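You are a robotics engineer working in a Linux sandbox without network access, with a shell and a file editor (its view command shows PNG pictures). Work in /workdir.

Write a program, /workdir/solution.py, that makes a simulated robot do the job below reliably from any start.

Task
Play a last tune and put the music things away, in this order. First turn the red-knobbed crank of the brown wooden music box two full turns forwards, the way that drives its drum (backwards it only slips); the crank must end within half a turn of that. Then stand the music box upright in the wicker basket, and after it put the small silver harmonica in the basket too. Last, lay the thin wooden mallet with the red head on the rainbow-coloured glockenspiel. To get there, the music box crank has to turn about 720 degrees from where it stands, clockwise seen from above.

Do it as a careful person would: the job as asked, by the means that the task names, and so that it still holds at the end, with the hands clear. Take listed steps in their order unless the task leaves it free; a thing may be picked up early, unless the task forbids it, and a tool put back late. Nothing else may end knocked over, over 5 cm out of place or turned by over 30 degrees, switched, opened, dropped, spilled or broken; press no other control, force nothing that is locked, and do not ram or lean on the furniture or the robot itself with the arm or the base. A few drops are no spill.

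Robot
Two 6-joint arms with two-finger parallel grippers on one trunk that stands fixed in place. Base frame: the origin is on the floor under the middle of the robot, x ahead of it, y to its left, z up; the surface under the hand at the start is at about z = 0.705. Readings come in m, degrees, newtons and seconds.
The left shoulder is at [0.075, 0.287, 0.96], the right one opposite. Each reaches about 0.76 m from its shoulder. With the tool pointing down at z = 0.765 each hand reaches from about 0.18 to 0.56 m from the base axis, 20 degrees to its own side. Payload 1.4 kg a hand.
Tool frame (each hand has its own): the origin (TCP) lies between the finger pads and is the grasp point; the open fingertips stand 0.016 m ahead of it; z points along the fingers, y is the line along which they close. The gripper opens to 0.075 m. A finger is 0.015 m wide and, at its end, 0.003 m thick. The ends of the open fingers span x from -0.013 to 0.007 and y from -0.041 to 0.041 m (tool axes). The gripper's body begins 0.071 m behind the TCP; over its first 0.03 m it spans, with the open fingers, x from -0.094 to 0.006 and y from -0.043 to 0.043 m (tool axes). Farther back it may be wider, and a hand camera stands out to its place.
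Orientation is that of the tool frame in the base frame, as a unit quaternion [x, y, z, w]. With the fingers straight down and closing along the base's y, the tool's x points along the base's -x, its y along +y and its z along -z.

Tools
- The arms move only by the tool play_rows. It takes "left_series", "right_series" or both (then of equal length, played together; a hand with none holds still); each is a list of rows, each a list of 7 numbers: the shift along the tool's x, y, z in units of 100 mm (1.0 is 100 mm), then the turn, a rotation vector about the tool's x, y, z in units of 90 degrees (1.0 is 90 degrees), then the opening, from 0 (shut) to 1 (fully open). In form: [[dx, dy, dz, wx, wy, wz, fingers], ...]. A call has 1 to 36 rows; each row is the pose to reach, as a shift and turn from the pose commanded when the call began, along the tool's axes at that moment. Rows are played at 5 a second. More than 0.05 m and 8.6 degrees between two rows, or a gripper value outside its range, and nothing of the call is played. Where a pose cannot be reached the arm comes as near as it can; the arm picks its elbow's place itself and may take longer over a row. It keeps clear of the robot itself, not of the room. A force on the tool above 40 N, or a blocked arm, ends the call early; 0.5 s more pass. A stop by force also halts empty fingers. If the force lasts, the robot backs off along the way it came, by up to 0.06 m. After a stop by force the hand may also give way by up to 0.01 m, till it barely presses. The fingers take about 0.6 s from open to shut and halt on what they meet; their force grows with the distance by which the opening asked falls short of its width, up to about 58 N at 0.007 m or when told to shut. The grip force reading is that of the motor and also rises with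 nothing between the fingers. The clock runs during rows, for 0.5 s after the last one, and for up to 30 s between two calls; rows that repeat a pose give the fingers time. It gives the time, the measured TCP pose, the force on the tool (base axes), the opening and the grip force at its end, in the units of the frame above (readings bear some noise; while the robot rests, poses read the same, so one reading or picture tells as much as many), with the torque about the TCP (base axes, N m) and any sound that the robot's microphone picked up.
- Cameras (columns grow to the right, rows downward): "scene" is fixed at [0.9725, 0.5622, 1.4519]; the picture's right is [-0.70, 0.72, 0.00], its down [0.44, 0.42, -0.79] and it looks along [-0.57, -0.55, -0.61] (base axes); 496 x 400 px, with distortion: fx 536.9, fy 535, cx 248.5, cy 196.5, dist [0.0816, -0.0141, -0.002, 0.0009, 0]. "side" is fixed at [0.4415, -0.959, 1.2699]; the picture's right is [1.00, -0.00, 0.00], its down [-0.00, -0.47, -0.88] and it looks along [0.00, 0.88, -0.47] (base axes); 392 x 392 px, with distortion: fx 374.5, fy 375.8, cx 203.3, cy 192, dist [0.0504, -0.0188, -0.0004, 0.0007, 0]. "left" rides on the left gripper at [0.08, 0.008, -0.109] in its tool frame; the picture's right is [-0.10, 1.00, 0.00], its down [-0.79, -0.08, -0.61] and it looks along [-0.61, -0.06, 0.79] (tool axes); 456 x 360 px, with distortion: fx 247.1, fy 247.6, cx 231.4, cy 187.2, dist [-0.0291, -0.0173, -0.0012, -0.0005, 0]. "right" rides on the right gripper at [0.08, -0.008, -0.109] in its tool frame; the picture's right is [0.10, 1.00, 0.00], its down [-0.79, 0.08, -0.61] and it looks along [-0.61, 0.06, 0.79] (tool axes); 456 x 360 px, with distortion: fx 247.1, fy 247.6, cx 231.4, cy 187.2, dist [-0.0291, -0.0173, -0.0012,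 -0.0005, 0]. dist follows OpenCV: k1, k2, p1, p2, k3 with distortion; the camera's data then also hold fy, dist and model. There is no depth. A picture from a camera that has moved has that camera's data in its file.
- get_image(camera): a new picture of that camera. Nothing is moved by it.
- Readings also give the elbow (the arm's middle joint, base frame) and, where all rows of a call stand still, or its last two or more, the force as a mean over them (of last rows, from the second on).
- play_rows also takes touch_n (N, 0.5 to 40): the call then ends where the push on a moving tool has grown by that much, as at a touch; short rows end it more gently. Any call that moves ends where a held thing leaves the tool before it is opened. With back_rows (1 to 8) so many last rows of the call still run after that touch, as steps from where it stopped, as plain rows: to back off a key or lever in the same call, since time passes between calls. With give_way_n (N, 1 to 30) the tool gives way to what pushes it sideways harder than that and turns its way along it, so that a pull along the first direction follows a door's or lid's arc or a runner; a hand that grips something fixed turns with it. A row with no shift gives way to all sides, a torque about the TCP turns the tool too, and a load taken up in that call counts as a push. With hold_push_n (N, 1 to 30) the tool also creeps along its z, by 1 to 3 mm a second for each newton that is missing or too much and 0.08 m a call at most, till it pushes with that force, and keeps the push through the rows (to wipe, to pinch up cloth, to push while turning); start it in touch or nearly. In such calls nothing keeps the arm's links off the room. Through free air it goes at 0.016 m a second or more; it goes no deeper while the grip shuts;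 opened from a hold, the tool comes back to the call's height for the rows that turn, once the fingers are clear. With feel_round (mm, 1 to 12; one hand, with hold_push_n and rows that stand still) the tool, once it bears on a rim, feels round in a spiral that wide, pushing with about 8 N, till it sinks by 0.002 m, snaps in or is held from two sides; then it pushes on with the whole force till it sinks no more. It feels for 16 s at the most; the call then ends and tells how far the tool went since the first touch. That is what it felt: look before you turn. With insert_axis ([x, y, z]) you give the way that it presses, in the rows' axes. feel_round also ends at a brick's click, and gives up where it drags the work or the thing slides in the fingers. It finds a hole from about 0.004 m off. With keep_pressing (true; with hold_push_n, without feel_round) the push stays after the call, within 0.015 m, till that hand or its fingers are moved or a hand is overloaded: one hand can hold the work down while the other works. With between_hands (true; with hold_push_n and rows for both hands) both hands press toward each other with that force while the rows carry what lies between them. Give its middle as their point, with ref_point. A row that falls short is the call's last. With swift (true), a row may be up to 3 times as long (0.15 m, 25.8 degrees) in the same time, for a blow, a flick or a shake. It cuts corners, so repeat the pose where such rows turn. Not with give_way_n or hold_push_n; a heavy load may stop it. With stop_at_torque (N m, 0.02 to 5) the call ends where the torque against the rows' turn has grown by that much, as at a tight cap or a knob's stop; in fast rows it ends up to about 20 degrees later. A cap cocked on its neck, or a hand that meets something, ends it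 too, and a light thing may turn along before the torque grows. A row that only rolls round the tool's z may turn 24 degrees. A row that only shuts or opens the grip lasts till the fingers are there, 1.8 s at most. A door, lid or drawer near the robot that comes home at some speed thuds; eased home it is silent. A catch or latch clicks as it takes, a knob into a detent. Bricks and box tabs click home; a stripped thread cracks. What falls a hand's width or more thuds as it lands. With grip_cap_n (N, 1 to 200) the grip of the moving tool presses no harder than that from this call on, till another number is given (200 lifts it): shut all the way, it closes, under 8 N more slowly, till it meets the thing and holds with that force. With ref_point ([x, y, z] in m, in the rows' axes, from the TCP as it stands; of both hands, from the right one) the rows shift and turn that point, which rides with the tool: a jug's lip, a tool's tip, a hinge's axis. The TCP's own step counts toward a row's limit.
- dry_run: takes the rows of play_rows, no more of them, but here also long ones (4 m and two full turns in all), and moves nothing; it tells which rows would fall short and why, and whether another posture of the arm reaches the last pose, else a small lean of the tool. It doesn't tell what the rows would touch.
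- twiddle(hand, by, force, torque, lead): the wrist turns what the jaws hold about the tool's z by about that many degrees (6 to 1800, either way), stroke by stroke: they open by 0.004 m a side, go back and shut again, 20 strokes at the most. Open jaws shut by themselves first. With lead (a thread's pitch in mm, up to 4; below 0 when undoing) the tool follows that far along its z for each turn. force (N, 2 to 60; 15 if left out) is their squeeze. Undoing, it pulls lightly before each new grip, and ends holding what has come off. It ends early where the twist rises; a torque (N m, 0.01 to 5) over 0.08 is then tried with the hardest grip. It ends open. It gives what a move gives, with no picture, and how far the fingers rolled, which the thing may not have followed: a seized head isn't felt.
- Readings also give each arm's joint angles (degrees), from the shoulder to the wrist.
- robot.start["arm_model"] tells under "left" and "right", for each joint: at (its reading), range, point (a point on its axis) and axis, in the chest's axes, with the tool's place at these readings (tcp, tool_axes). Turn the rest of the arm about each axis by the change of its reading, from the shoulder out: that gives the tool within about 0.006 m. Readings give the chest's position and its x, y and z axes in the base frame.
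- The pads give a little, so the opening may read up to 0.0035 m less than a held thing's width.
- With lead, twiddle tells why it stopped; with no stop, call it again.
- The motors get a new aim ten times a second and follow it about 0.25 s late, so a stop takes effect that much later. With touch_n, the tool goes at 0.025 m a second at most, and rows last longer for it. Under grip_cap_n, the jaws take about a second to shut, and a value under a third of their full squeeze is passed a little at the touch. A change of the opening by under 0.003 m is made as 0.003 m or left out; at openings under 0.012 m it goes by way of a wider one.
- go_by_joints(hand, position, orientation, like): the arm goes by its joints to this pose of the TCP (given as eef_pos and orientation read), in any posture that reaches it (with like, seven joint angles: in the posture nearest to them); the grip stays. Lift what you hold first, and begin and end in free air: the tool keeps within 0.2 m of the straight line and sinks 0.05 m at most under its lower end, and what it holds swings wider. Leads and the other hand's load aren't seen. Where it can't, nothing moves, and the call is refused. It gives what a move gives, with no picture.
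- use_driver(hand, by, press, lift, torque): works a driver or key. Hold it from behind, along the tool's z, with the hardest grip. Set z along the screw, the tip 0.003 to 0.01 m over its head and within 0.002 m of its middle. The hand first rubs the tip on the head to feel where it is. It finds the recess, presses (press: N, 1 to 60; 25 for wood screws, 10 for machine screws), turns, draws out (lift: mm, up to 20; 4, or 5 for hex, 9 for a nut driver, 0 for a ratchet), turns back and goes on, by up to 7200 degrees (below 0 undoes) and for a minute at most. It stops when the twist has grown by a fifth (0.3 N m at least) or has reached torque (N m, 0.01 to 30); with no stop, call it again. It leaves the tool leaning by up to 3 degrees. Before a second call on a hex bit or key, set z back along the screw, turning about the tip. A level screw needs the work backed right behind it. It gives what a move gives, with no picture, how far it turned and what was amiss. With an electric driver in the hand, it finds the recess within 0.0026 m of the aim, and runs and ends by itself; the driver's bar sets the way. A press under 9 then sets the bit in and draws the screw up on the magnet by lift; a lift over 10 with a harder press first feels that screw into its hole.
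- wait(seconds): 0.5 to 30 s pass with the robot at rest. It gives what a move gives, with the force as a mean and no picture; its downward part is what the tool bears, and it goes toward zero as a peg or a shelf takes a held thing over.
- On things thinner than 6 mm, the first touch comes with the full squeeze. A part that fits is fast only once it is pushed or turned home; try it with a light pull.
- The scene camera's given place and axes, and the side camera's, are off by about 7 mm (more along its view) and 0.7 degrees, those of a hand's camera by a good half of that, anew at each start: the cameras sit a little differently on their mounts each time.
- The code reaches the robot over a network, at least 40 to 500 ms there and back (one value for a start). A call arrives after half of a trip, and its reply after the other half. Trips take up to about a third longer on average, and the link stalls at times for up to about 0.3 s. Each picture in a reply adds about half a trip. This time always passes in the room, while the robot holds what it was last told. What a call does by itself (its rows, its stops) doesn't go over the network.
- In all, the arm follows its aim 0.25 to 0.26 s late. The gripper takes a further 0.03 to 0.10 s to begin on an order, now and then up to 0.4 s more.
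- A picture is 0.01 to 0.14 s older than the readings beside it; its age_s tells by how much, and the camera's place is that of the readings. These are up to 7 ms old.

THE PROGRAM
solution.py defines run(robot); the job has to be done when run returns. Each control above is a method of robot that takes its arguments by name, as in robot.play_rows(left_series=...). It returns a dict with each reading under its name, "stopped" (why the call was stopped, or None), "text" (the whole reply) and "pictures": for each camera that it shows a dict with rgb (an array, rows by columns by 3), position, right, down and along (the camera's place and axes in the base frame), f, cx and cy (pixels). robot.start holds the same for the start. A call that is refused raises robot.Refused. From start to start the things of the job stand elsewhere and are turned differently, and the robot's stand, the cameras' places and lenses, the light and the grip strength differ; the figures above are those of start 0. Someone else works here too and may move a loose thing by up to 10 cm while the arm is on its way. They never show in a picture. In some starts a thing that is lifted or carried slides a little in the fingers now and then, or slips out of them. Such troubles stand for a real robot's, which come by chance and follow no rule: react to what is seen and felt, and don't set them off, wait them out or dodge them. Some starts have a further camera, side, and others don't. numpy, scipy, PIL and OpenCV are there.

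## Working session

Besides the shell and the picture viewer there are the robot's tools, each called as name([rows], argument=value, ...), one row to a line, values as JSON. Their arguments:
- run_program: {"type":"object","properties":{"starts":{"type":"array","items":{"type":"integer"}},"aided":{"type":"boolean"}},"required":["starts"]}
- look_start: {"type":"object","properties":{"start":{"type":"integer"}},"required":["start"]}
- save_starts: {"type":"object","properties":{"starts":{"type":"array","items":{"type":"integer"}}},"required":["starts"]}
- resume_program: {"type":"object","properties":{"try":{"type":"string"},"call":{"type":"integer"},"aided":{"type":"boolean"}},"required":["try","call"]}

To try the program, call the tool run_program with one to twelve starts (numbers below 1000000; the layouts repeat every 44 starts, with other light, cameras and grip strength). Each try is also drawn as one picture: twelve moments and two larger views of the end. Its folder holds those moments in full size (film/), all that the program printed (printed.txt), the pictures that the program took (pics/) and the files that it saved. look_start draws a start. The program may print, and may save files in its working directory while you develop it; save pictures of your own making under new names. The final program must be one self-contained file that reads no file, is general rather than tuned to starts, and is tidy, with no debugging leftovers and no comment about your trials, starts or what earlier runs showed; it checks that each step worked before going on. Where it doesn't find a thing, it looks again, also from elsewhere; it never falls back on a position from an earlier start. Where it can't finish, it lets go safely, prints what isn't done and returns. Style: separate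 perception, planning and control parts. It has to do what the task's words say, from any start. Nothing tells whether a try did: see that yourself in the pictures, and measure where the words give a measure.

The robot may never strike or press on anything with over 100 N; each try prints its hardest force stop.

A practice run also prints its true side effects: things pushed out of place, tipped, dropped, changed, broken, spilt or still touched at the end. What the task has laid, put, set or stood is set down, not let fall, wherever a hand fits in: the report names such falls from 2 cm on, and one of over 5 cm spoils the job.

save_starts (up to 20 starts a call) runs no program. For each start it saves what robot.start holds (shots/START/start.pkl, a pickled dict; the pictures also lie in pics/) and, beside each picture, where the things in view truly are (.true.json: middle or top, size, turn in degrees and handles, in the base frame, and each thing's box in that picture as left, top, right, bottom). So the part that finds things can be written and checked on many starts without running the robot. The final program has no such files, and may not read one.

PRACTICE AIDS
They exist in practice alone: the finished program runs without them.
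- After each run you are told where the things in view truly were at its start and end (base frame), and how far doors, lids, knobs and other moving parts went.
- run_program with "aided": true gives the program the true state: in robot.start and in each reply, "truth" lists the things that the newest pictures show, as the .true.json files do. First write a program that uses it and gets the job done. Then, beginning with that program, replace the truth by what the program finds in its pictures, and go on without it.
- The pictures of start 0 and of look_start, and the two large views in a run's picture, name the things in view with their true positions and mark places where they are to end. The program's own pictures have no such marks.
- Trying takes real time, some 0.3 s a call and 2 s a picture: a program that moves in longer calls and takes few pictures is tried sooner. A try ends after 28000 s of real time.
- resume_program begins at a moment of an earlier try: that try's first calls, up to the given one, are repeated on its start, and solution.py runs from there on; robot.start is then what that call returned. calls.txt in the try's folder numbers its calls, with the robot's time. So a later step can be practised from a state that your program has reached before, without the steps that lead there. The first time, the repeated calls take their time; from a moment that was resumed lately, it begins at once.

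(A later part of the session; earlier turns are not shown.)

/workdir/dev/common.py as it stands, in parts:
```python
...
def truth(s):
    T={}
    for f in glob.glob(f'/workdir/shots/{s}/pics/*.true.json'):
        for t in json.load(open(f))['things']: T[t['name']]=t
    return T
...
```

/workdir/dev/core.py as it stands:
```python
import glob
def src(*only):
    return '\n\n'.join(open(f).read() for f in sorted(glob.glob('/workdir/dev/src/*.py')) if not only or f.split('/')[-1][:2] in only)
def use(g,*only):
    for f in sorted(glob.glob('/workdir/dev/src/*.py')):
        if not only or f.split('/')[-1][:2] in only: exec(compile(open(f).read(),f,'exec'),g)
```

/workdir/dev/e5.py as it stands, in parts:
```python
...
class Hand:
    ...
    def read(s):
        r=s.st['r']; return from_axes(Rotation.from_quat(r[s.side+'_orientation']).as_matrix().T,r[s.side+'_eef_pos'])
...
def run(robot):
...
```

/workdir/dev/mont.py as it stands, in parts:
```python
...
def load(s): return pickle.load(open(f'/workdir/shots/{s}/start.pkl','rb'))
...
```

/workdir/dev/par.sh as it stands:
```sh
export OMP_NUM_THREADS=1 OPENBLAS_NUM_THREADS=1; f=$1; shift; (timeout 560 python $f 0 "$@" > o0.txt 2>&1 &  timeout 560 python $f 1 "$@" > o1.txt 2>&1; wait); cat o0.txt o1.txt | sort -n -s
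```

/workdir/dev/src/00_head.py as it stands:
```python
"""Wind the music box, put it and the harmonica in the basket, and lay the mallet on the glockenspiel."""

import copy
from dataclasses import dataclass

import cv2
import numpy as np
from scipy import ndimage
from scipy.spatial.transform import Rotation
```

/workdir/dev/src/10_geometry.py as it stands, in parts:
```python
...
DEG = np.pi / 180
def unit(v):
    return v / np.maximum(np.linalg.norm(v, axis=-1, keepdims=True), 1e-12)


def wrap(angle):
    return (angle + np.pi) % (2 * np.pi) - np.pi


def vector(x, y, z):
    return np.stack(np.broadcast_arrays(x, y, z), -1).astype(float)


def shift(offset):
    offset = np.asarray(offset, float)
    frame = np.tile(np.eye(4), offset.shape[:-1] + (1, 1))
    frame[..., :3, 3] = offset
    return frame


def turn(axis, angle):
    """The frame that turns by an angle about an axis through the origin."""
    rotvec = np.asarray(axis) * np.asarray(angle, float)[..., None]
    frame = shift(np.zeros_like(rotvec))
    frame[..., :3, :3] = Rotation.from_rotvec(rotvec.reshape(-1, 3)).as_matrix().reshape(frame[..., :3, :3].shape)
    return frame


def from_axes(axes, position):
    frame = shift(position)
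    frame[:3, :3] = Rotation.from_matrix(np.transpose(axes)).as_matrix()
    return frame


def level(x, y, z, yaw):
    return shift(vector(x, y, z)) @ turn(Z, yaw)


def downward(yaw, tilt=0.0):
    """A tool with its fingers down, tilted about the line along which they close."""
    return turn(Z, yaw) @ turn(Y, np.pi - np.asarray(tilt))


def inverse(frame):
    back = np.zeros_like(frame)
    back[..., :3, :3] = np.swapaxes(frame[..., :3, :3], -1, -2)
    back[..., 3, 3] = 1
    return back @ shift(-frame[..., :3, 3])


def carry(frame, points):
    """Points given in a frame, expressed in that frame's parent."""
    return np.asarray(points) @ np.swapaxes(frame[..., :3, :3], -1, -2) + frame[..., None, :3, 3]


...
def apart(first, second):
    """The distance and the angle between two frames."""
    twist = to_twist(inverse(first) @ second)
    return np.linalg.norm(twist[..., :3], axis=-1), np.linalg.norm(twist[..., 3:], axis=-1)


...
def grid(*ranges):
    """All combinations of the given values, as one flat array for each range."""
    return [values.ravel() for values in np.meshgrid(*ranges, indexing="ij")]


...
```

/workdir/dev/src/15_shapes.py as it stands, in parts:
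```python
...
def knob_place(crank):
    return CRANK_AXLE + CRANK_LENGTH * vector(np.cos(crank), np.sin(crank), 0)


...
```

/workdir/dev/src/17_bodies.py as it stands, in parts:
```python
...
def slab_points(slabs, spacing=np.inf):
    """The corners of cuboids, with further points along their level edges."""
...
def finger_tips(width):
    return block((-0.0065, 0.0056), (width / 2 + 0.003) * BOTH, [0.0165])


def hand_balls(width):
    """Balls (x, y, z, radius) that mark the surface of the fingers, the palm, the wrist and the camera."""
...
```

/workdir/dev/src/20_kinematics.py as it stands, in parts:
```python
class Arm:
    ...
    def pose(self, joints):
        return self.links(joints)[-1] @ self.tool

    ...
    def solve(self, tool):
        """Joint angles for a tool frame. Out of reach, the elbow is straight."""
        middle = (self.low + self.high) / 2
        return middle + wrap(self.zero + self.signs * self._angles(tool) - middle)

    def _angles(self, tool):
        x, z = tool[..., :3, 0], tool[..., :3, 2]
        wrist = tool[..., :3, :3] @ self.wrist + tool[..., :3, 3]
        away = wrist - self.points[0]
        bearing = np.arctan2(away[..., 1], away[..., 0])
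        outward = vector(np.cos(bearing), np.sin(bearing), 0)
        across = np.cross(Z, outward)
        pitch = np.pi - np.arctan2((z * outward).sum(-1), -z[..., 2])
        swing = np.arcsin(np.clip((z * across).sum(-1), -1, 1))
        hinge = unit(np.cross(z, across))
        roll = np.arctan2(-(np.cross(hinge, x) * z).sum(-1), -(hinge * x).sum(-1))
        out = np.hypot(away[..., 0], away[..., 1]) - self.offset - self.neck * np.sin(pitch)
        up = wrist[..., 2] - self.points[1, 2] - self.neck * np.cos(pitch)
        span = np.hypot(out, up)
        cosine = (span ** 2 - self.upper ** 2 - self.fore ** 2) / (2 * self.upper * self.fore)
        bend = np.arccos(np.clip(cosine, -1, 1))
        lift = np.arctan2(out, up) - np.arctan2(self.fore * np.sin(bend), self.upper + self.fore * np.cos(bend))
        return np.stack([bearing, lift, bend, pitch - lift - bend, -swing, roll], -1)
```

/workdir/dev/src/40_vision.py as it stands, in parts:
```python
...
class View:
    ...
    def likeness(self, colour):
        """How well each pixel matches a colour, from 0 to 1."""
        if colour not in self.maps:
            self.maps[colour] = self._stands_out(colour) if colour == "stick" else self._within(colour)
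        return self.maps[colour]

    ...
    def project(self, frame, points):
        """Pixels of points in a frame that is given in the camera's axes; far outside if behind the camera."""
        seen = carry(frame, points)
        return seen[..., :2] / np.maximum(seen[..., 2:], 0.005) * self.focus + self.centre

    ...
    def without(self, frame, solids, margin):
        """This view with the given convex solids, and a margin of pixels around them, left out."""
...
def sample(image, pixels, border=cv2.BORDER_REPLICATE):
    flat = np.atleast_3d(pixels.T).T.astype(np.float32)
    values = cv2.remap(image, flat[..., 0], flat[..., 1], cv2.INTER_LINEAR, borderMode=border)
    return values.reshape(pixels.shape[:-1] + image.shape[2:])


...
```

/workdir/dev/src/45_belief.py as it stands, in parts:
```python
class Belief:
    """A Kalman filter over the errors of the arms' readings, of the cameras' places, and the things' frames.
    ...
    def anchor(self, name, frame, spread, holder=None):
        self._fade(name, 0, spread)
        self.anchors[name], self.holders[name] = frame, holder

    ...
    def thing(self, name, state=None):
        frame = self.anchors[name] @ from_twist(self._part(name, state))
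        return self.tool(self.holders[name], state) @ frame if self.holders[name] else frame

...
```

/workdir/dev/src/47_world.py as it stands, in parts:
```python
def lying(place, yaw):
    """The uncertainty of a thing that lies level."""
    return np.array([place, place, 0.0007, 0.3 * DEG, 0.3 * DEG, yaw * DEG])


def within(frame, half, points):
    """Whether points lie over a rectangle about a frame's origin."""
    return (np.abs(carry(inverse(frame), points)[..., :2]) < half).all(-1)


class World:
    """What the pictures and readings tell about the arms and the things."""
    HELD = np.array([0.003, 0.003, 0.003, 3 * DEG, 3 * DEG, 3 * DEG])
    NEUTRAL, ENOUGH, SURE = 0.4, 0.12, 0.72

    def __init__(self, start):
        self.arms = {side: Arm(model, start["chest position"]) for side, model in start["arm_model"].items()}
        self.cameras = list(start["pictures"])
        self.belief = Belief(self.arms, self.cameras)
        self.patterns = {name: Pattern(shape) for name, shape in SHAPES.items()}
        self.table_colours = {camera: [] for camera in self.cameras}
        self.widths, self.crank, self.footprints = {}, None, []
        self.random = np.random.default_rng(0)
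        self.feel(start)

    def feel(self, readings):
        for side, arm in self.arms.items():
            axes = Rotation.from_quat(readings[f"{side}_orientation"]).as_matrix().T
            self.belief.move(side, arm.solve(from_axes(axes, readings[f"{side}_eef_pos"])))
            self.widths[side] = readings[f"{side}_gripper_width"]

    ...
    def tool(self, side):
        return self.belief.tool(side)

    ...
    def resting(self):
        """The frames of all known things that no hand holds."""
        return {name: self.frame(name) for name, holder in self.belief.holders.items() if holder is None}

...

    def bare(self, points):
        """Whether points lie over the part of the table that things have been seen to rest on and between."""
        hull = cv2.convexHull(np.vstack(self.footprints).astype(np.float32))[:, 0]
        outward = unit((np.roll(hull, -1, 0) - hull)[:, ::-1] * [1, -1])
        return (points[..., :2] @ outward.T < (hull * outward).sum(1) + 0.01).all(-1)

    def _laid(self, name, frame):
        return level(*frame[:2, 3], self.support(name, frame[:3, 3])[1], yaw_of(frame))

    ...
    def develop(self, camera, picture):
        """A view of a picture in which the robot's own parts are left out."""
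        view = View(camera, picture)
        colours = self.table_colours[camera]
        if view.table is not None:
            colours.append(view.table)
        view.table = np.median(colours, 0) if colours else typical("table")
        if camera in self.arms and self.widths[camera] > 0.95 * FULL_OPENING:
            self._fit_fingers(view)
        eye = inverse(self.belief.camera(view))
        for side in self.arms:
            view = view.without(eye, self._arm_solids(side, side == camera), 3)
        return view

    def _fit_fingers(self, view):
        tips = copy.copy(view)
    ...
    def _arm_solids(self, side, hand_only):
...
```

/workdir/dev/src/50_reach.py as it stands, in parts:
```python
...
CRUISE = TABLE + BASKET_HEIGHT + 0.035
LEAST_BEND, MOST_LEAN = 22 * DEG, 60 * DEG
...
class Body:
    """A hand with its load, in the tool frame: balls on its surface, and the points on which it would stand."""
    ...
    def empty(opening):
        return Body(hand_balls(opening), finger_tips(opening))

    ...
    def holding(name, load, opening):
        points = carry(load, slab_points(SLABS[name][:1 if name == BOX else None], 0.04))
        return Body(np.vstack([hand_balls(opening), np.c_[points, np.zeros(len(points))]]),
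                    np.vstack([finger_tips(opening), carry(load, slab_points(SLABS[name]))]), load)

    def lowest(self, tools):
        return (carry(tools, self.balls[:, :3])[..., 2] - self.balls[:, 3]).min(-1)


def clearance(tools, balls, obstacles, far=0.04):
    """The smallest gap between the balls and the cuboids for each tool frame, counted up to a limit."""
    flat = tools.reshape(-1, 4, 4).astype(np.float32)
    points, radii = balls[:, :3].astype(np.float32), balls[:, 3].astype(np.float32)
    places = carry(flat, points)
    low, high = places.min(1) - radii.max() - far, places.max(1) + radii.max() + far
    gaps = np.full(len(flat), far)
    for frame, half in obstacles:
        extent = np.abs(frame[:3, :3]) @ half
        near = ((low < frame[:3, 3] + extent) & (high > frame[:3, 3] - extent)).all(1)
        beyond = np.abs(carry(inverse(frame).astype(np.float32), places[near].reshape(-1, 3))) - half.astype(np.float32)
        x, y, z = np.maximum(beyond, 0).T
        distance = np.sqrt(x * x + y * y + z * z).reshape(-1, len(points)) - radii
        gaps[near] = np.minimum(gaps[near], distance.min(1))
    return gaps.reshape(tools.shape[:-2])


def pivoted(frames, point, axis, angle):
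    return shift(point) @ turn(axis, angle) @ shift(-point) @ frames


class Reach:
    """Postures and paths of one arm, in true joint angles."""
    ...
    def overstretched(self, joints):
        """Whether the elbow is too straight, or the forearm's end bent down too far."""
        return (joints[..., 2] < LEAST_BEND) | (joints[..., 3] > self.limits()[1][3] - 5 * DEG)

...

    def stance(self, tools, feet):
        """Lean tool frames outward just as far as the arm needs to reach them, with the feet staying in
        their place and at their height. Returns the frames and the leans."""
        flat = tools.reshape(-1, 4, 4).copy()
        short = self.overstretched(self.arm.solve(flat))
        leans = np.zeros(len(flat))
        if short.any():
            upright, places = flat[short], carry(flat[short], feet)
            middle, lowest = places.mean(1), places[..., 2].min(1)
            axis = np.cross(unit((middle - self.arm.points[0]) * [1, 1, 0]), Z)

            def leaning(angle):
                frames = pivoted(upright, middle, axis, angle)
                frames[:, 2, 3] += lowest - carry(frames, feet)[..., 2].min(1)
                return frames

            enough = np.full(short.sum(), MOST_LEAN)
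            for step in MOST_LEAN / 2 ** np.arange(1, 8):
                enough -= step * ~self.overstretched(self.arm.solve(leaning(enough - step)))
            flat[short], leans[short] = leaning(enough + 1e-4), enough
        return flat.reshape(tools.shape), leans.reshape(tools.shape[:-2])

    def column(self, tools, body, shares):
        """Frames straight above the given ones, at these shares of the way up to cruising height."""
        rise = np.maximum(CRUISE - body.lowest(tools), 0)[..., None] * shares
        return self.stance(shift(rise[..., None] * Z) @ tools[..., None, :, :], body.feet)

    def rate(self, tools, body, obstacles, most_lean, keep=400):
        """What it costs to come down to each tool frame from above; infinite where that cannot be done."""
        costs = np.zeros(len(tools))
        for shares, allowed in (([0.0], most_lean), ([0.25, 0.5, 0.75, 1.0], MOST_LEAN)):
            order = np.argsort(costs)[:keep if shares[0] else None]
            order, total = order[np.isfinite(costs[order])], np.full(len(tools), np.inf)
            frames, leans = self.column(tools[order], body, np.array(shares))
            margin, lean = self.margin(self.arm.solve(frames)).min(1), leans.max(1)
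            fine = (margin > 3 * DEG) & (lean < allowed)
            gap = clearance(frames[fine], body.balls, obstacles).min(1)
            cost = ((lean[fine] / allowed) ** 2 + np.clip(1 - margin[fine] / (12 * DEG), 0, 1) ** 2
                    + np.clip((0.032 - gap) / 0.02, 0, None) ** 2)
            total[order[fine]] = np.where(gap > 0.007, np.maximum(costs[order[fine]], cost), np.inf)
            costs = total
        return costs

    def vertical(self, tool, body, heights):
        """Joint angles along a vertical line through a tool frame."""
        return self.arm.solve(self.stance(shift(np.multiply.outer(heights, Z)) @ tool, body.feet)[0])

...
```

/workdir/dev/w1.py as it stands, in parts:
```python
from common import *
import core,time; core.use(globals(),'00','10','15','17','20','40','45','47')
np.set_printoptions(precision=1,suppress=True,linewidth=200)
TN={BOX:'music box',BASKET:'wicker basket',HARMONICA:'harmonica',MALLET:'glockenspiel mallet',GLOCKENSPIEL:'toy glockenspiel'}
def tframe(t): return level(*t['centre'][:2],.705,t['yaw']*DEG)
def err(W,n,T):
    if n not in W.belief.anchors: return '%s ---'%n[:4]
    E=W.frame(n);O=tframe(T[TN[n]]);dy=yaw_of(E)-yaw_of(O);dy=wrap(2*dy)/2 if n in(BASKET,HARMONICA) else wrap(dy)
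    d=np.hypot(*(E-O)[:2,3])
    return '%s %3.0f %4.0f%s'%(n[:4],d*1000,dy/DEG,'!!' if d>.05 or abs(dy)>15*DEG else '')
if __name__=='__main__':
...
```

```bash
cd /workdir/dev; python - <<'E'
p='/workdir/dev/src/50_reach.py';s=open(p).read()
a=s.index('    def rate(self');b=s.index('    def vertical(self')
s=s[:a]+'''    def rate(self, tools, body, obstacles, easy_lean, keep=None):
        """What it costs to come down to each tool frame from above, or infinity. The lean at the bottom may
        be twice the easy one. The way down is only checked for so many of the best."""
        costs = np.zeros(len(tools))
        for shares, easy, count in (([0.0], easy_lean, None), ([0.25, 0.5, 0.75, 1.0], MOST_LEAN, keep)):
            order = np.argsort(costs)[:count]
            order, total = order[np.isfinite(costs[order])], np.full(len(tools), np.inf)
            frames, leans = self.column(tools[order], body, np.array(shares))
            margin, lean = self.margin(self.arm.solve(frames)).min(1), leans.max(1) / easy
            fine = (margin > 3 * DEG) & (lean < 2)
            total[order[fine]] = np.maximum(costs[order[fine]], lean[fine] ** 2
                                            + np.clip(1 - margin[fine] / (12 * DEG), 0, 1) ** 2
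                                            + gap_cost(clearance(frames[fine], body.balls, obstacles).min(1)))
            costs = total
        return costs

'''+s[b:]
s=s.replace('''def pivoted(''','''def gap_cost(gap):
    return np.where(gap > 0.007, np.clip((0.032 - gap) / 0.014, 0, None) ** 2, np.inf)


def pivoted(''',1)
open(p,'w').write(s)
E
cat > src/55_plans.py <<'E'
# ======================================================================================
# Planning: where to take hold of things, where to set them down, and how to turn the crank
# ======================================================================================

@dataclass(frozen=True, eq=False)
class Grip:
    """The tool's frame in a thing's frame, the width that it holds and the opening with which it comes."""
    frame: np.ndarray
    width: float
    opening: float
    cost: float = 0.0


def box_grips():
    """The wooden case is wider than the jaws, so the box is held by its gear housing or by its comb's bar."""
    grips = [Grip(shift([0.026, 0.011, 0.074]) @ downward(0, tilt * DEG), 0.0295, 0.052, cost)
             for tilt, cost in ((10, 0), (25, 0.1), (38, 0.3), (48, 0.7))]
    grips.append(Grip(shift([0.028, 0.011, 0.076]) @ downward(np.pi, 8 * DEG), 0.0295, 0.052, 0.4))
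    return grips + [Grip(shift([-0.0075, y, 0.071]) @ downward(-np.pi / 2, tilt * DEG), 0.0457, 0.064, cost)
                    for y, tilt, cost in ((-0.016, 0, 2.0), (-0.018, 20, 2.1), (-0.02, 38, 2.5))]


def rod_grips(middle, offsets, width, opening, gap):
    """Grips across a long thing, with the fingertips this far above the table."""
    grips = []
    for offset, tilt, yaw in zip(*grid(offsets, np.radians([0, 15, 30, -12, -24]), [0, np.pi])):
        frame = downward(yaw, tilt)
        place = shift([middle + offset, 0, gap - carry(frame, finger_tips(0))[:, 2].min()])
        grips.append(Grip(place @ frame, width, opening, (offset / 0.04) ** 2 + (tilt / (45 * DEG)) ** 2))
    return sorted(grips, key=lambda grip: grip.cost)


def rim_grips():
    frames = []
    for quarter, along, flip in zip(*grid(range(4), np.linspace(-1, 1, 9), BOTH)):
        depth, length = np.roll(BASKET_INSIDE, quarter)
        frames.append(turn(Z, quarter * np.pi / 2) @ shift([depth + 0.018, along * (length - 0.025), 0.118])
                      @ downward(flip * np.pi / 2))
    return [Grip(frame, 0.018, 0.056) for frame in frames]


GRIPS = {BOX: box_grips(), BASKET: rim_grips(),
         HARMONICA: rod_grips(0, [0, -0.02, 0.02, -0.036, 0.036], 0.026, 0.054, 0.003),
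         MALLET: rod_grips(0.035, [0, -0.025, 0.015], 0.007, 0.04, 0.0)}
# Light things line up with the jaws, so the hand may come at them a little askew, at a cost.
SKEWS = [(np.eye(4), 0.0)] + [(turn(axis, sign * angle * DEG), 1.0) for axis, angle in ((X, 15), (Z, 20)) for sign in BOTH]
PICK_LEAN = {BOX: 9 * DEG, HARMONICA: 9 * DEG, MALLET: 15 * DEG, BASKET: 14 * DEG}
PLACE_LEAN = {BOX: 8 * DEG, HARMONICA: 16 * DEG, MALLET: 24 * DEG}
HOSTS = {BOX: BASKET, HARMONICA: BASKET, MALLET: GLOCKENSPIEL}
LET_GO = 0.016
BASKET_LEEWAY = 0.035


@dataclass
class Way:
    """A hand and a grip, the frame in which it comes (in the thing's frame), and where the thing goes."""
    cost: float
    side: str
    grip: Grip
    approach: np.ndarray = None
    goal: np.ndarray = None


def cheapest(ways):
    return min((way for way in ways if way and np.isfinite(way.cost)), key=lambda way: way.cost, default=None)


def obstacles_of(things, *ignored):
    return TRUNK + [(frame @ piece, half) for name, frame in things.items() if name not in ignored
                    for piece, half in SLABS[name]]


def with_basket_moved(things, offset):
    return {name: shift(offset) @ frame if within(things[BASKET], BASKET_INSIDE, [frame[:3, 3]])[0] else frame
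            for name, frame in things.items()}


def goals(name, host):
    """Frames in which a thing is in the basket or on the glockenspiel, and what speaks against each."""
    if name == MALLET:
        y, yaw, flip = grid([0, -0.008, 0.008, -0.016, 0.016], np.radians([0, -12, 12]), [0, np.pi])
        return host @ level(-0.018 * np.cos(flip), y, BAR_TOP, yaw + flip), (y / 0.012) ** 2 + (yaw / (20 * DEG)) ** 2
    x, y, yaw = grid(np.arange(-0.12, 0.121, 0.015), np.arange(-0.064, 0.065, 0.016), np.arange(0, 360, 15) * DEG)
    frames = np.random.default_rng(0).permutation(level(x, y, BASKET_FLOOR, yaw))
    frames = frames[within(np.eye(4), BASKET_INSIDE - 0.008, carry(frames, slab_points(SLABS[name][:1]))).all(1)]
    return host @ frames, np.zeros(len(frames))


class Mover:
    """Plans how things are moved, by rating many grips and places. `things` maps names to frames."""
    STAGING_COST, NO_ROOM_COST = 2.5, 12.0

    def __init__(self, world, reach):
        self.world, self.reach = world, reach

    def grips(self, name):
        """The grips of a thing; of the box, those in whose way the knob does not stand."""
        def unblocked(grip):
            x, y, _ = carry(inverse(grip.frame), [knob_place(self.world.crank)])[0]
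            return x > 0.02 or abs(y) + KNOB_RADIUS < grip.opening / 2 or abs(y) > grip.opening / 2 + 0.024

        return [grip for grip in GRIPS[name] if name != BOX or unblocked(grip)]

    def pick_costs(self, name, side, opening, tools, things):
        return self.reach[side].rate(tools, Body.empty(opening), obstacles_of(things, name), PICK_LEAN[name])

    def place_costs(self, name, side, grip, frames, things, keep=None):
        body = Body.holding(name, inverse(grip.frame), grip.width + LET_GO)
        obstacles = obstacles_of(things, name, *[GLOCKENSPIEL] * (name == MALLET))
        return self.reach[side].rate(frames @ grip.frame, body, obstacles, PLACE_LEAN[name], keep)

    def picks(self, name, things):
        """All ways to take hold of a thing where it is, the best first."""
        options = []
        for grip in self.grips(name):
            for skew, cost in SKEWS if name in (HARMONICA, MALLET) else SKEWS[:1]:
                approach, tips = shift(grip.frame[:3, 3]) @ skew @ shift(-grip.frame[:3, 3]) @ grip.frame, finger_tips(grip.opening)
                approach[2, 3] += carry(grip.frame, tips)[:, 2].min() - carry(approach, tips)[:, 2].min()
                options.append((grip, approach, grip.cost + cost))
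        ways = []
        for side in self.reach:
            for opening in {grip.opening for grip, _, _ in options}:
                alike = [option for option in options if option[0].opening == opening]
                costs = self.pick_costs(name, side, opening, things[name] @ [option[1] for option in alike], things)
                ways += [Way(cost + extra, side, grip, approach)
                         for cost, (grip, approach, extra) in zip(costs, alike) if np.isfinite(cost)]
        return sorted(ways, key=lambda way: way.cost)

    def room_for_harmonica(self, things):
        """A function that tells what it will cost to add the harmonica, with the box in a given frame."""
        things = {name: frame for name, frame in things.items() if name != BOX}
        frames, options = goals(HARMONICA, things[BASKET])[0], []
        for side, reach in self.reach.items():
            for grip in [grip for grip in GRIPS[HARMONICA] if grip.frame[0, 3] == 0 and grip.frame[0, 2] >= 0 < grip.frame[1, 1]]:
                costs = grip.cost + self.place_costs(HARMONICA, side, grip, frames, things, 120)
                body, fine = Body.holding(HARMONICA, inverse(grip.frame), grip.width + LET_GO), np.isfinite(costs)
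                if fine.any():
                    options.append((costs[fine], reach.column(frames[fine] @ grip.frame, body, np.array([0, 0.2, 0.5]))[0], body))

        def cost_with(box):
            solids = [(box @ piece, half) for piece, half in SLABS[BOX]]
            return min([np.maximum(costs, gap_cost(clearance(tools, body.balls, solids).min(1))).min()
                        for costs, tools, body in options] + [self.NO_ROOM_COST])

        return cost_with, min([costs.min() for costs, _, _ in options] + [self.NO_ROOM_COST])

    def finisher(self, name, things):
        """A function that gives the best way for a hand and a grip to set a thing on its host, or None."""
        frames, against = goals(name, things[HOSTS[name]])
        room, least = self.room_for_harmonica(things) if name == BOX else (lambda frame: 0, 0)
        room_at = functools.cache(lambda i: room(frames[i]))

        @functools.cache
        def finish(side, grip, near=None):
            costs = against + self.place_costs(name, side, grip, frames, things, 250)
            if near:
                distance, angle = apart(frames @ grip.frame, self.world.tool(side))
                costs += 2 * distance + 0.3 * angle
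            best = Way(np.inf, side, grip)
            for i in np.argsort(costs)[:100]:
                if not costs[i] + least < best.cost - 0.1:
                    break
                best = cheapest([best, Way(costs[i] + room_at(i), side, grip, goal=frames[i])])
            return cheapest([best])

        return finish

    def finishes(self, name, finish):
        """The ways to set a thing on its host with its plainest grips, the best first."""
        ways = [finish(side, grip) for side in self.reach for grip in self.grips(name)[:14]]
        return sorted(filter(None, ways), key=lambda way: way.cost + way.grip.cost)

    def spots(self, name, things):
        """Frames in which a thing would stand free on the table."""
        random = np.random.default_rng(0)
        frames = level(*random.uniform((0.25, -0.45), (0.56, 0.45), (8000, 2)).T, TABLE, random.uniform(0, 2 * np.pi, 8000))
        outline = slab_points(SLABS[name][:1 if name == BOX else None], 0.04)
        places = carry(frames, outline)
        free = self.world.on_table(places) & (self.world.bare(places) | within(things[name], 0.12, places))
        frames = frames[free.all(1) & ~within(things[BASKET], BASKET_OUTSIDE, frames[:, :3, 3])]
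        return frames[clearance(frames, np.c_[outline, np.zeros(len(outline))], obstacles_of(things, name)) > 0.015][:400]

    def staging(self, name, things, picks, finishes, further=None):
        """The best way to move a thing to a spot on the table from which it can be taken to its host."""
        spots = self.spots(name, things)
        onward = np.min([way.cost + way.grip.cost + self.pick_costs(name, way.side, way.grip.opening, spots @ way.grip.frame, things)
                         for way in finishes[:6]] + [np.full(len(spots), 30 if further else np.inf)], 0)
        onward += self.STAGING_COST + (further(spots) if further else 0)
        ways = []
        for pick in picks[:6] if len(spots) else ():
            costs = pick.cost + onward + self.place_costs(name, pick.side, pick.grip, spots, things)
            ways.append(Way(costs.min(), pick.side, pick.grip, pick.approach, spots[costs.argmin()]))
        return cheapest(ways)

    def transfer(self, name, things):
        """The best next move of a thing: to its host, or to a spot from which it can be taken there."""
        picks, finish, best = self.picks(name, things), self.finisher(name, things), None
        for pick in picks[:40]:
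            if best and pick.cost > best.cost - 0.2:
                break
            way = finish(pick.side, pick.grip)
            best = cheapest([best, way and Way(pick.cost + way.cost, pick.side, pick.grip, pick.approach, way.goal)])
        if picks and not (best and best.cost < picks[0].cost + self.STAGING_COST):
            best = cheapest([best, self.staging(name, things, picks, self.finishes(name, finish))])
        return best

    def drag(self, things, offset):
        """The best way to slide the basket by its rim, pulling as nearly in line with its middle as can be."""
        basket, moved = things[BASKET], with_basket_moved(things, offset)
        outline = slab_points(SLABS[BASKET], 0.03)
        swept = carry(shift(np.outer([0.5, 1], offset)) @ basket, outline).reshape(-1, 3)
        swept = swept[~within(basket, BASKET_OUTSIDE + 0.012, swept)]
        others = obstacles_of({name: frame for name, frame in things.items() if moved[name] is frame})
        if not self.world.bare(swept).all() or clearance(np.eye(4), np.c_[swept, np.zeros(len(swept))], others) < 0.012:
            return None
        tools = basket @ [grip.frame for grip in GRIPS[BASKET]]
        lever = np.cross(tools[:, :3, 3] - basket[:3, 3], unit(offset))[:, 2]
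        ways = []
        for side in self.reach:
            costs = (lever / 0.05) ** 2 + np.maximum(self.pick_costs(BASKET, side, 0.056, tools, things),
                                                     self.pick_costs(BASKET, side, 0.056, shift(offset) @ tools, moved))
            grip = GRIPS[BASKET][costs.argmin()]
            ways.append(Way(costs.min(), side, grip, grip.frame, moved[BASKET]))
        return cheapest(ways)

    def basket_aid(self, names, things, so_far):
        """A slide of the basket that makes these things much easier to put in, or None. The basket may be
        too far off for the hands, or leave them no room next to a thing."""
        def pick_cost(state):
            return sum(min([way.cost for way in self.picks(name, state)[:1]] + [self.NO_ROOM_COST]) for name in names)

        def place_cost(state):
            ways = self.finishes(names[0], self.finisher(names[0], state))
            return ways[0].cost + ways[0].grip.cost if ways else 2 * self.NO_ROOM_COST

        picking, placing = pick_cost(things), place_cost(things)
        best, least = None, picking + placing
        shoulder = min((reach.arm.points[0] - things[BASKET][:3, 3] for reach in self.reach.values()), key=np.linalg.norm)
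        options = []
        for distance, angle in zip(*grid([BASKET_LEEWAY - 0.002, 0.065, 0.1], np.arange(0, 360, 30) * DEG)):
            offset = distance * turn(Z, angle)[:3, :3] @ unit(shoulder * [1, 1, 0])
            effort = 1.5 + 10 * distance + 1.5 * (np.linalg.norm(so_far + offset) > BASKET_LEEWAY)
            gain = placing * (np.cos(angle) > 0.4) + picking * (picking > 2)
            way = self.drag(things, offset) if effort < gain else None
            if way:
                options.append((effort + 0.5 * way.cost + pick_cost(with_basket_moved(things, offset)), offset, way))
        for cost, offset, way in sorted(options, key=lambda option: option[0])[:12]:
            if cost + 0.3 < least:
                cost += place_cost(with_basket_moved(things, offset))
                if cost < least:
                    best, least = way, cost
        return best


@dataclass
class Stroke:
    side: str
    cranks: np.ndarray
    flip: float


class Winder:
    """Plans strokes in which the knob rides between the half open fingers."""
    KNOB_IN_TOOL, OPENING, LAG = np.array([-0.01, 0, 0.003]), 0.0315, 17 * DEG

    def __init__(self, reach):
        self.reach = reach
        self.body = Body(hand_balls(self.OPENING), self.KNOB_IN_TOOL[None])

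    def tools(self, box, cranks, flip):
        return box @ shift(knob_place(cranks)) @ downward(cranks + flip) @ shift(-self.KNOB_IN_TOOL)

    def _costs(self, side, boxes, cranks, flip, things):
        tools = self.tools(boxes[:, None], cranks, flip).reshape(-1, 4, 4)
        return self.reach[side].rate(tools, self.body, obstacles_of(things, BOX), 20 * DEG).reshape(len(boxes), len(cranks))

    def turn_costs(self, boxes, things):
        """How hard the worst stretch of a full turn is for a box in each of these frames."""
        cranks = np.arange(0, 360, 30) * DEG
        costs = np.array([self._costs(side, boxes, cranks, flip, things) for side in self.reach for flip in (0, np.pi)])
        return np.maximum(costs, np.roll(costs, 1, -1)).min(0).max(-1)

    def stroke(self, things, crank, goal, last_side):
        """The stroke that takes the knob farthest toward a crank angle, or None."""
        span = min(abs(goal - crank) + self.LAG, 220 * DEG)
        steps = np.linspace(0, span, int(span / (6 * DEG)) + 2)
        cranks, best, most = crank + np.sign(goal - crank) * steps, None, 0
        for side in self.reach:
            for flip in (0, np.pi):
                costs = np.maximum.accumulate(self._costs(side, things[BOX][None], cranks, flip, things)[0])
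                gains = (steps - self.LAG) / (1 + 0.2 * costs) * (1 if side == last_side else 0.5)
                if gains.max() > most:
                    best, most = Stroke(side, cranks[:gains.argmax() + 1], flip), gains.max()
        return best
E
python - <<'E'
p='/workdir/dev/src/47_world.py';s=open(p).read()
s=s.replace('''    def bare(self, points):
        """Whether points lie over the part of the table that things have been seen to rest on and between."""''','''    def on_table(self, points):
        """Whether points lie over the part of the table that things have been seen to rest on and between."""''')
s=s.replace('''    def _laid(self''','''    def bare(self, points):
        """Whether some picture has shown nothing but table top under these points."""
        cells = np.round((points[..., :2] - self.CELLS[0, 0, :2]) / self.CELL).astype(int).clip(0, np.array(self.seen_bare.shape) - 1)
        return self.seen_bare[cells[..., 0], cells[..., 1]] > 0.5

    def _laid(self''',1)
s=s.replace('''    NEUTRAL, ENOUGH, SURE = 0.4, 0.12, 0.72
''','''    NEUTRAL, ENOUGH, SURE = 0.4, 0.12, 0.72
    CELL = 0.01
    CELLS = vector(np.arange(0.1, 1.1, CELL)[:, None], np.arange(-0.7, 0.8, CELL), TABLE)
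''')
s=s.replace('''        self.random = np''','''        self.seen_bare = np.zeros(self.CELLS.shape[:2])
        self.random = np''')
s=s.replace('''            view = view.without(eye, self._arm_solids(side, side == camera), 3)
''','''            view = view.without(eye, self._arm_solids(side, side == camera), 3)
        bare = sample(view.likeness("table") * view.free, view.project(eye, self.CELLS), cv2.BORDER_CONSTANT)
        self.seen_bare = np.maximum(self.seen_bare, ndimage.uniform_filter(bare, 3))
''')
open(p,'w').write(s)
p='/workdir/dev/src/00_head.py';s=open(p).read()
s=s.replace('import copy\n','import copy\nimport functools\n');open(p,'w').write(s)
E
cat > p1.py <<'E'
from w1 import *
core.use(globals(),'50','55')
def ideal(s):
    d=load(s);T=truth(s);W=World(d);W.crank=0.
    for c,p in d['pictures'].items(): W.develop(c,p)
    W.belief=Belief(W.arms,W.cameras);W.feel(d)
    for n,k in TN.items(): W.belief.anchor(n,tframe(T[k]),lying(.001,1));W.footprints.append(carry(W.frame(n),slab_points(SLABS[n]))[:,:2])
    return W
def gi(n,g): return [i for i,k in enumerate(GRIPS[n]) if k is g][0]
def simulate(W,s):
    t0=time.time();R={h:Reach(W,h) for h in W.arms};P=Mover(W,R);th=W.resting();o=['%d wind %.1f'%(s,Winder(R).turn_costs(th[BOX][None],th)[0])];far=np.zeros(3)
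    for n in(BOX,HARMONICA,MALLET):
        t=''
        if n!=MALLET:
            w=P.basket_aid([BOX,HARMONICA][n!=BOX:],th,far)
            if w: off=(w.goal-th[BASKET])[:3,3];far+=off;th=with_basket_moved(th,off);t+=' DRAG %s %.0f,%.0f:%.1f'%(w.side[0],*off[:2]*100,w.cost)
        elif np.linalg.norm(far)>BASKET_LEEWAY:
            w=P.drag(th,-far);t+=' BACK %s'%(w and round(w.cost,1));th=with_basket_moved(th,-far)
        for k in range(3):
            w=P.transfer(n,th)
            if w is None: t+=' NONE';break
            t+=' %s%d%s:%.1f'%(w.side[0],gi(n,w.grip),'' if np.allclose(w.approach,w.grip.frame) else '*',w.cost);th[n]=w.goal
            if w.goal[2,3]>.706: break
        o.append(n[:4]+t)
    print(*o,'%.0fs'%(time.time()-t0),sep=' | ',flush=True)
if __name__=='__main__':
  for s in ([int(a) for a in sys.argv[2:]] or range(44))[int(sys.argv[1])::2]:
    W=ideal(s);W.seen_bare[:]=1;simulate(W,s)
E
bash par.sh p1.py
```

```text
0 wind 0.0 | musi DRAG l 2,2:0.0 l0:1.0 | harm l22*:4.9 | mall r1:0.0 | 22s
1 wind inf | musi DRAG l -10,0:0.5 l7:10.7 | harm l3:2.4 | mall BACK 0.5 r0:0.4 | 16s
2 wind 0.0 | musi l0:2.2 | harm l20*:4.9 | mall r1:0.0 | 49s
3 wind 0.0 | musi l4:3.5 | harm l3:0.6 | mall r0:0.0 | 34s
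4 wind 1.3 | musi l4:2.9 | harm l1*:3.1 | mall r0:0.0 | 40s
5 wind 0.3 | musi l2:4.3 | harm l4:2.2 | mall r0:0.0 | 37s
6 wind 1.0 | musi l1:3.0 | harm l5:1.2 | mall r1:0.0 | 39s
7 wind 0.0 | musi r4:4.5 l4:1.6 | harm l25:3.1 | mall r21:0.8 | 19s
8 wind 0.5 | musi DRAG l -10,1:0.1 r0:3.6 l0:1.1 | harm l0:0.4 | mall BACK 0.1 r1:0.0 | 66s
9 wind 0.0 | musi DRAG l -10,2:0.3 r4:5.7 l3:2.8 | harm l6:2.4 | mall BACK 0.3 r0:0.0 | 36s
10 wind 3.6 | musi DRAG l -3,-0:0.0 l7:7.0 | harm l6:1.2 | mall r1:0.2 | 58s
11 wind 0.0 | musi r0:3.5 l4:1.0 | harm l6:0.6 | mall r1:0.0 | 17s
12 wind 0.2 | musi l4:3.7 | harm DRAG l -3,0:0.0 l27:2.1 | mall r4:0.1 | 66s
13 wind 0.7 | musi DRAG l 3,-0:0.1 l4:2.7 | harm l6*:2.0 | mall r1*:1.0 | 46s
14 wind 0.1 | musi l4:5.3 | harm l28:3.6 | mall r0:0.0 | 54s
15 wind 0.0 | musi DRAG l 10,-3:0.0 l0:1.8 | harm l11:5.2 l4:1.4 | mall BACK 0.0 r13:0.3 | 29s
16 wind 0.0 | musi r4:5.4 l4:2.5 | harm l17:2.1 | mall r0:0.0 | 45s
17 wind 1.1 | musi l1:2.7 | harm l17:1.7 | mall r0*:1.0 | 38s
18 wind 0.0 | musi l0:1.1 | harm l2:2.5 | mall l1:0.3 | 9s
19 wind 0.2 | musi l2:2.7 | harm l4*:3.3 | mall r21:2.7 | 22s
20 wind 0.0 | musi l7:4.0 | harm l1:0.3 | mall r6:0.4 | 37s
21 wind 1.5 | musi DRAG l -5,4:0.1 l7:5.2 | harm l0:0.7 | mall BACK 0.1 r0:0.0 | 65s
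22 wind 0.3 | musi l4:4.3 | harm l4:2.0 | mall r0:0.0 | 39s
23 wind 3.3 | musi r3:6.1 l0:2.4 | harm l20:1.7 | mall r0:0.3 | 55s
25 wind 0.0 | musi r4:2.5 | harm l17*:3.4 | mall r3*:1.5 | 19s
27 wind 0.0 | musi r4:8.0 l3:5.1 | harm l12:2.4 | mall r0:0.0 | 60s
29 wind 0.0 | musi l4:2.2 | harm l5*:2.5 | mall r0:0.0 | 10s
```

```bash
cd /workdir/dev
python - <<'E'
p='/workdir/dev/src/10_geometry.py';s=open(p).read()
a=s.index('def shift(');b=s.index('def from_axes')
s=s[:a]+'''def shift(offset):
    frame = np.broadcast_to(np.eye(4), np.shape(offset)[:-1] + (4, 4)).copy()
    frame[..., :3, 3] = offset
    return frame


def turn(axis, angle):
    """The frame that turns by an angle about an axis through the origin."""
    rotvec = np.asarray(axis) * np.asarray(angle, float)[..., None]
    frame = shift(np.zeros_like(rotvec))
    if rotvec.size:
        frame[..., :3, :3] = Rotation.from_rotvec(rotvec.reshape(-1, 3)).as_matrix().reshape(frame[..., :3, :3].shape)
    return frame


'''+s[b:]
open(p,'w').write(s)
p='/workdir/dev/src/50_reach.py';s=open(p).read()
a=s.index('    def stance(self');b=s.index('    def rate(self')
s=s[:a]+'''    def stance(self, tools, feet, most=MOST_LEAN):
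        """Lean tool frames outward just as far as the arm needs to reach them, with the feet staying in
        their place and at their height. Returns the frames and the leans, infinite where more is needed."""
        flat = tools.reshape(-1, 4, 4).copy()
        leans = np.where(self.overstretched(self.arm.solve(flat)), np.inf, 0)

        def leaning(frames, angle):
            middle = carry(frames, [feet.mean(0)])[:, 0]
            leaned = pivoted(frames, middle, np.cross(unit((middle - self.arm.points[0]) * [1, 1, 0]), Z), angle)
            leaned[:, 2, 3] += heights(frames, feet).min(1) - heights(leaned, feet).min(1)
            return leaned

        short = np.flatnonzero(leans)
        short = short[~self.overstretched(self.arm.solve(leaning(flat[short], most)))]
        if len(short):
            leans[short] = most
            for step in most / 2 ** np.arange(1, np.log2(most / DEG) + 1):
                leans[short] -= step * ~self.overstretched(self.arm.solve(leaning(flat[short], leans[short] - step)))
            flat[short] = leaning(flat[short], leans[short])
        return flat.reshape(tools.shape), leans.reshape(tools.shape[:-2])

    def column(self, tools, body, shares, most=MOST_LEAN):
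        """Frames straight above the given ones, at these shares of the way up to cruising height."""
        rise = np.maximum(CRUISE - body.lowest(tools), 0)[..., None] * shares
        return self.stance(shift(rise[..., None] * Z) @ tools[..., None, :, :], body.feet, most)

'''+s[b:]
s=s.replace('''        costs = np.zeros(len(tools))
        for shares, easy, count in (([0.0], easy_lean, None), ([0.25, 0.5, 0.75, 1.0], MOST_LEAN, keep)):''','''        costs = np.zeros(len(tools))
        for shares, easy, count in (([0.0], easy_lean, None), ([0.25, 0.5, 0.75, 1.0], 35 * DEG, keep)):''')
s=s.replace("self.column(tools[order], body, np.array(shares))","self.column(tools[order], body, np.array(shares), min(2 * easy, MOST_LEAN))")
s=s.replace("fine = (margin > 3 * DEG) & (lean < 2)","fine = margin > 3 * DEG")
s=s.replace("return (carry(tools, self.balls[:, :3])[..., 2] - self.balls[:, 3]).min(-1)","return (heights(tools, self.balls[:, :3]) - self.balls[:, 3]).min(-1)")
s=s.replace('''@dataclass
class Body''','''def heights(frames, points):
    return frames[..., 2, :3] @ points.T + frames[..., 2, 3:]


@dataclass
class Body''')
a=s.index('def clearance(');b=s.index('def gap_cost')
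s=s[:a]+'''def clearance(tools, balls, obstacles, far=0.04):
    """The smallest gap between the balls and the cuboids for each tool frame, counted up to a limit."""
    flat = tools.reshape(-1, 4, 4)
    points, radii = np.c_[balls[:, :3], np.ones(len(balls))].T.astype(np.float32), balls[:, 3].astype(np.float32)
    places = (flat[:, :3].reshape(-1, 4).astype(np.float32) @ points).reshape(len(flat), 3, len(balls))
    low, high = (places - radii).min(2) - far, (places + radii).max(2) + far
    gaps = np.full(len(flat), far)
    for frame, half in obstacles:
        extent = np.abs(frame[:3, :3]) @ half
        near = ((low < frame[:3, 3] + extent) & (high > frame[:3, 3] - extent)).all(1)
        if near.any():
            local = (inverse(frame) @ flat[near]).astype(np.float32)
            square = sum(np.maximum(np.abs(local[:, k] @ points) - np.float32(half[k]), 0) ** 2 for k in range(3))
            gaps[near] = np.minimum(gaps[near], (np.sqrt(square) - radii).min(1))
    return gaps.reshape(tools.shape[:-2])


'''+s[b:]
s=s.replace('''    def vertical(self, tool, body, heights):
        """Joint angles along a vertical line through a tool frame."""
        return self.arm.solve(self.stance(shift(np.multiply.outer(heights, Z)) @ tool, body.feet)[0])''','''    def along(self, tools, body):
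        """Joint angles for a row of tool frames."""
        return self.arm.solve(self.stance(tools, body.feet)[0])''')
open(p,'w').write(s)
p='/workdir/dev/src/20_kinematics.py';s=open(p).read()
a=s.index('        x, z = tool[..., :3, 0]');b=s.index('        out = np.hypot')
s=s[:a]+'''        wrist = tool[..., :3, :] @ np.r_[self.wrist, 1]
        away = wrist - self.points[0]
        bearing = np.arctan2(away[..., 1], away[..., 0])
        cos, sin = np.cos(bearing)[..., None], np.sin(bearing)[..., None]
        outward = cos * tool[..., 0, :3] + sin * tool[..., 1, :3]
        across = cos * tool[..., 1, :3] - sin * tool[..., 0, :3]
        pitch = np.pi - np.arctan2(outward[..., 2], -tool[..., 2, 2])
        swing = np.arcsin(np.clip(across[..., 2], -1, 1))
        roll = np.arctan2(across[..., 0], across[..., 1])
'''+s[b:]
open(p,'w').write(s)
E
cat > q.py <<'E'
from p1 import *
W=ideal(8);W.seen_bare[:]=1
for h,A in W.arms.items():
    q=np.random.default_rng(0).uniform([-1,0,.4,-1.2,.6,-2],[1,1,2,1.2,2.5,2],(200,6));e=wrap(A.solve(A.pose(q))-q);print(np.percentile(np.abs(e),80,axis=0)/DEG)
import cProfile,pstats
cProfile.run('simulate(W,8)','/tmp/pr');pstats.Stats('/tmp/pr').sort_stats('tottime').print_stats(12)
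E
OMP_NUM_THREADS=1 python q.py | cut -c1-150
```

```text
[0. 0. 0. 0. 0. 0.]
[0. 0. 0. 0. 0. 0.]
8 wind 0.5 | musi DRAG l -10,1:0.1 r0:3.5 l0:1.0 | harm l0:0.4 | mall BACK 0.1 r1:0.0 | 28s
Mon Dec 28 11:33:35 2026    /tmp/pr

         5387242 function calls (5386799 primitive calls) in 27.526 seconds

   Ordered by: internal time
   List reduced from 258 to 12 due to restriction <12>

   ncalls  tottime  percall  cumtime  percall filename:lineno(function)
    10620    5.167    0.000   18.151    0.002 /workdir/dev/src/50_reach.py:34(clearance)
   130076    4.951    0.000    4.951    0.000 /workdir/dev/src/50_reach.py:46(<genexpr>)
   202648    4.804    0.000    4.804    0.000 {method 'reduce' of 'numpy.ufunc' objects}
     7101    1.332    0.000    1.842    0.000 /workdir/dev/src/20_kinematics.py:40(_angles)
32535/32092    0.754    0.000    7.377    0.000 {built-in method builtins.sum}
    33598    0.468    0.000    2.000    0.000 /workdir/dev/src/10_geometry.py:52(inverse)
    17820    0.422    0.000    0.491    0.000 /workdir/dev/src/10_geometry.py:59(carry)
    60955    0.389    0.000    2.009    0.000 /workdir/dev/src/10_geometry.py:22(shift)
     5638    0.367    0.000    1.346    0.000 /workdir/dev/src/50_reach.py:55(pivoted)
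     5757    0.349    0.000    0.587    0.000 /workdir/dev/src/10_geometry.py:28(turn)
```

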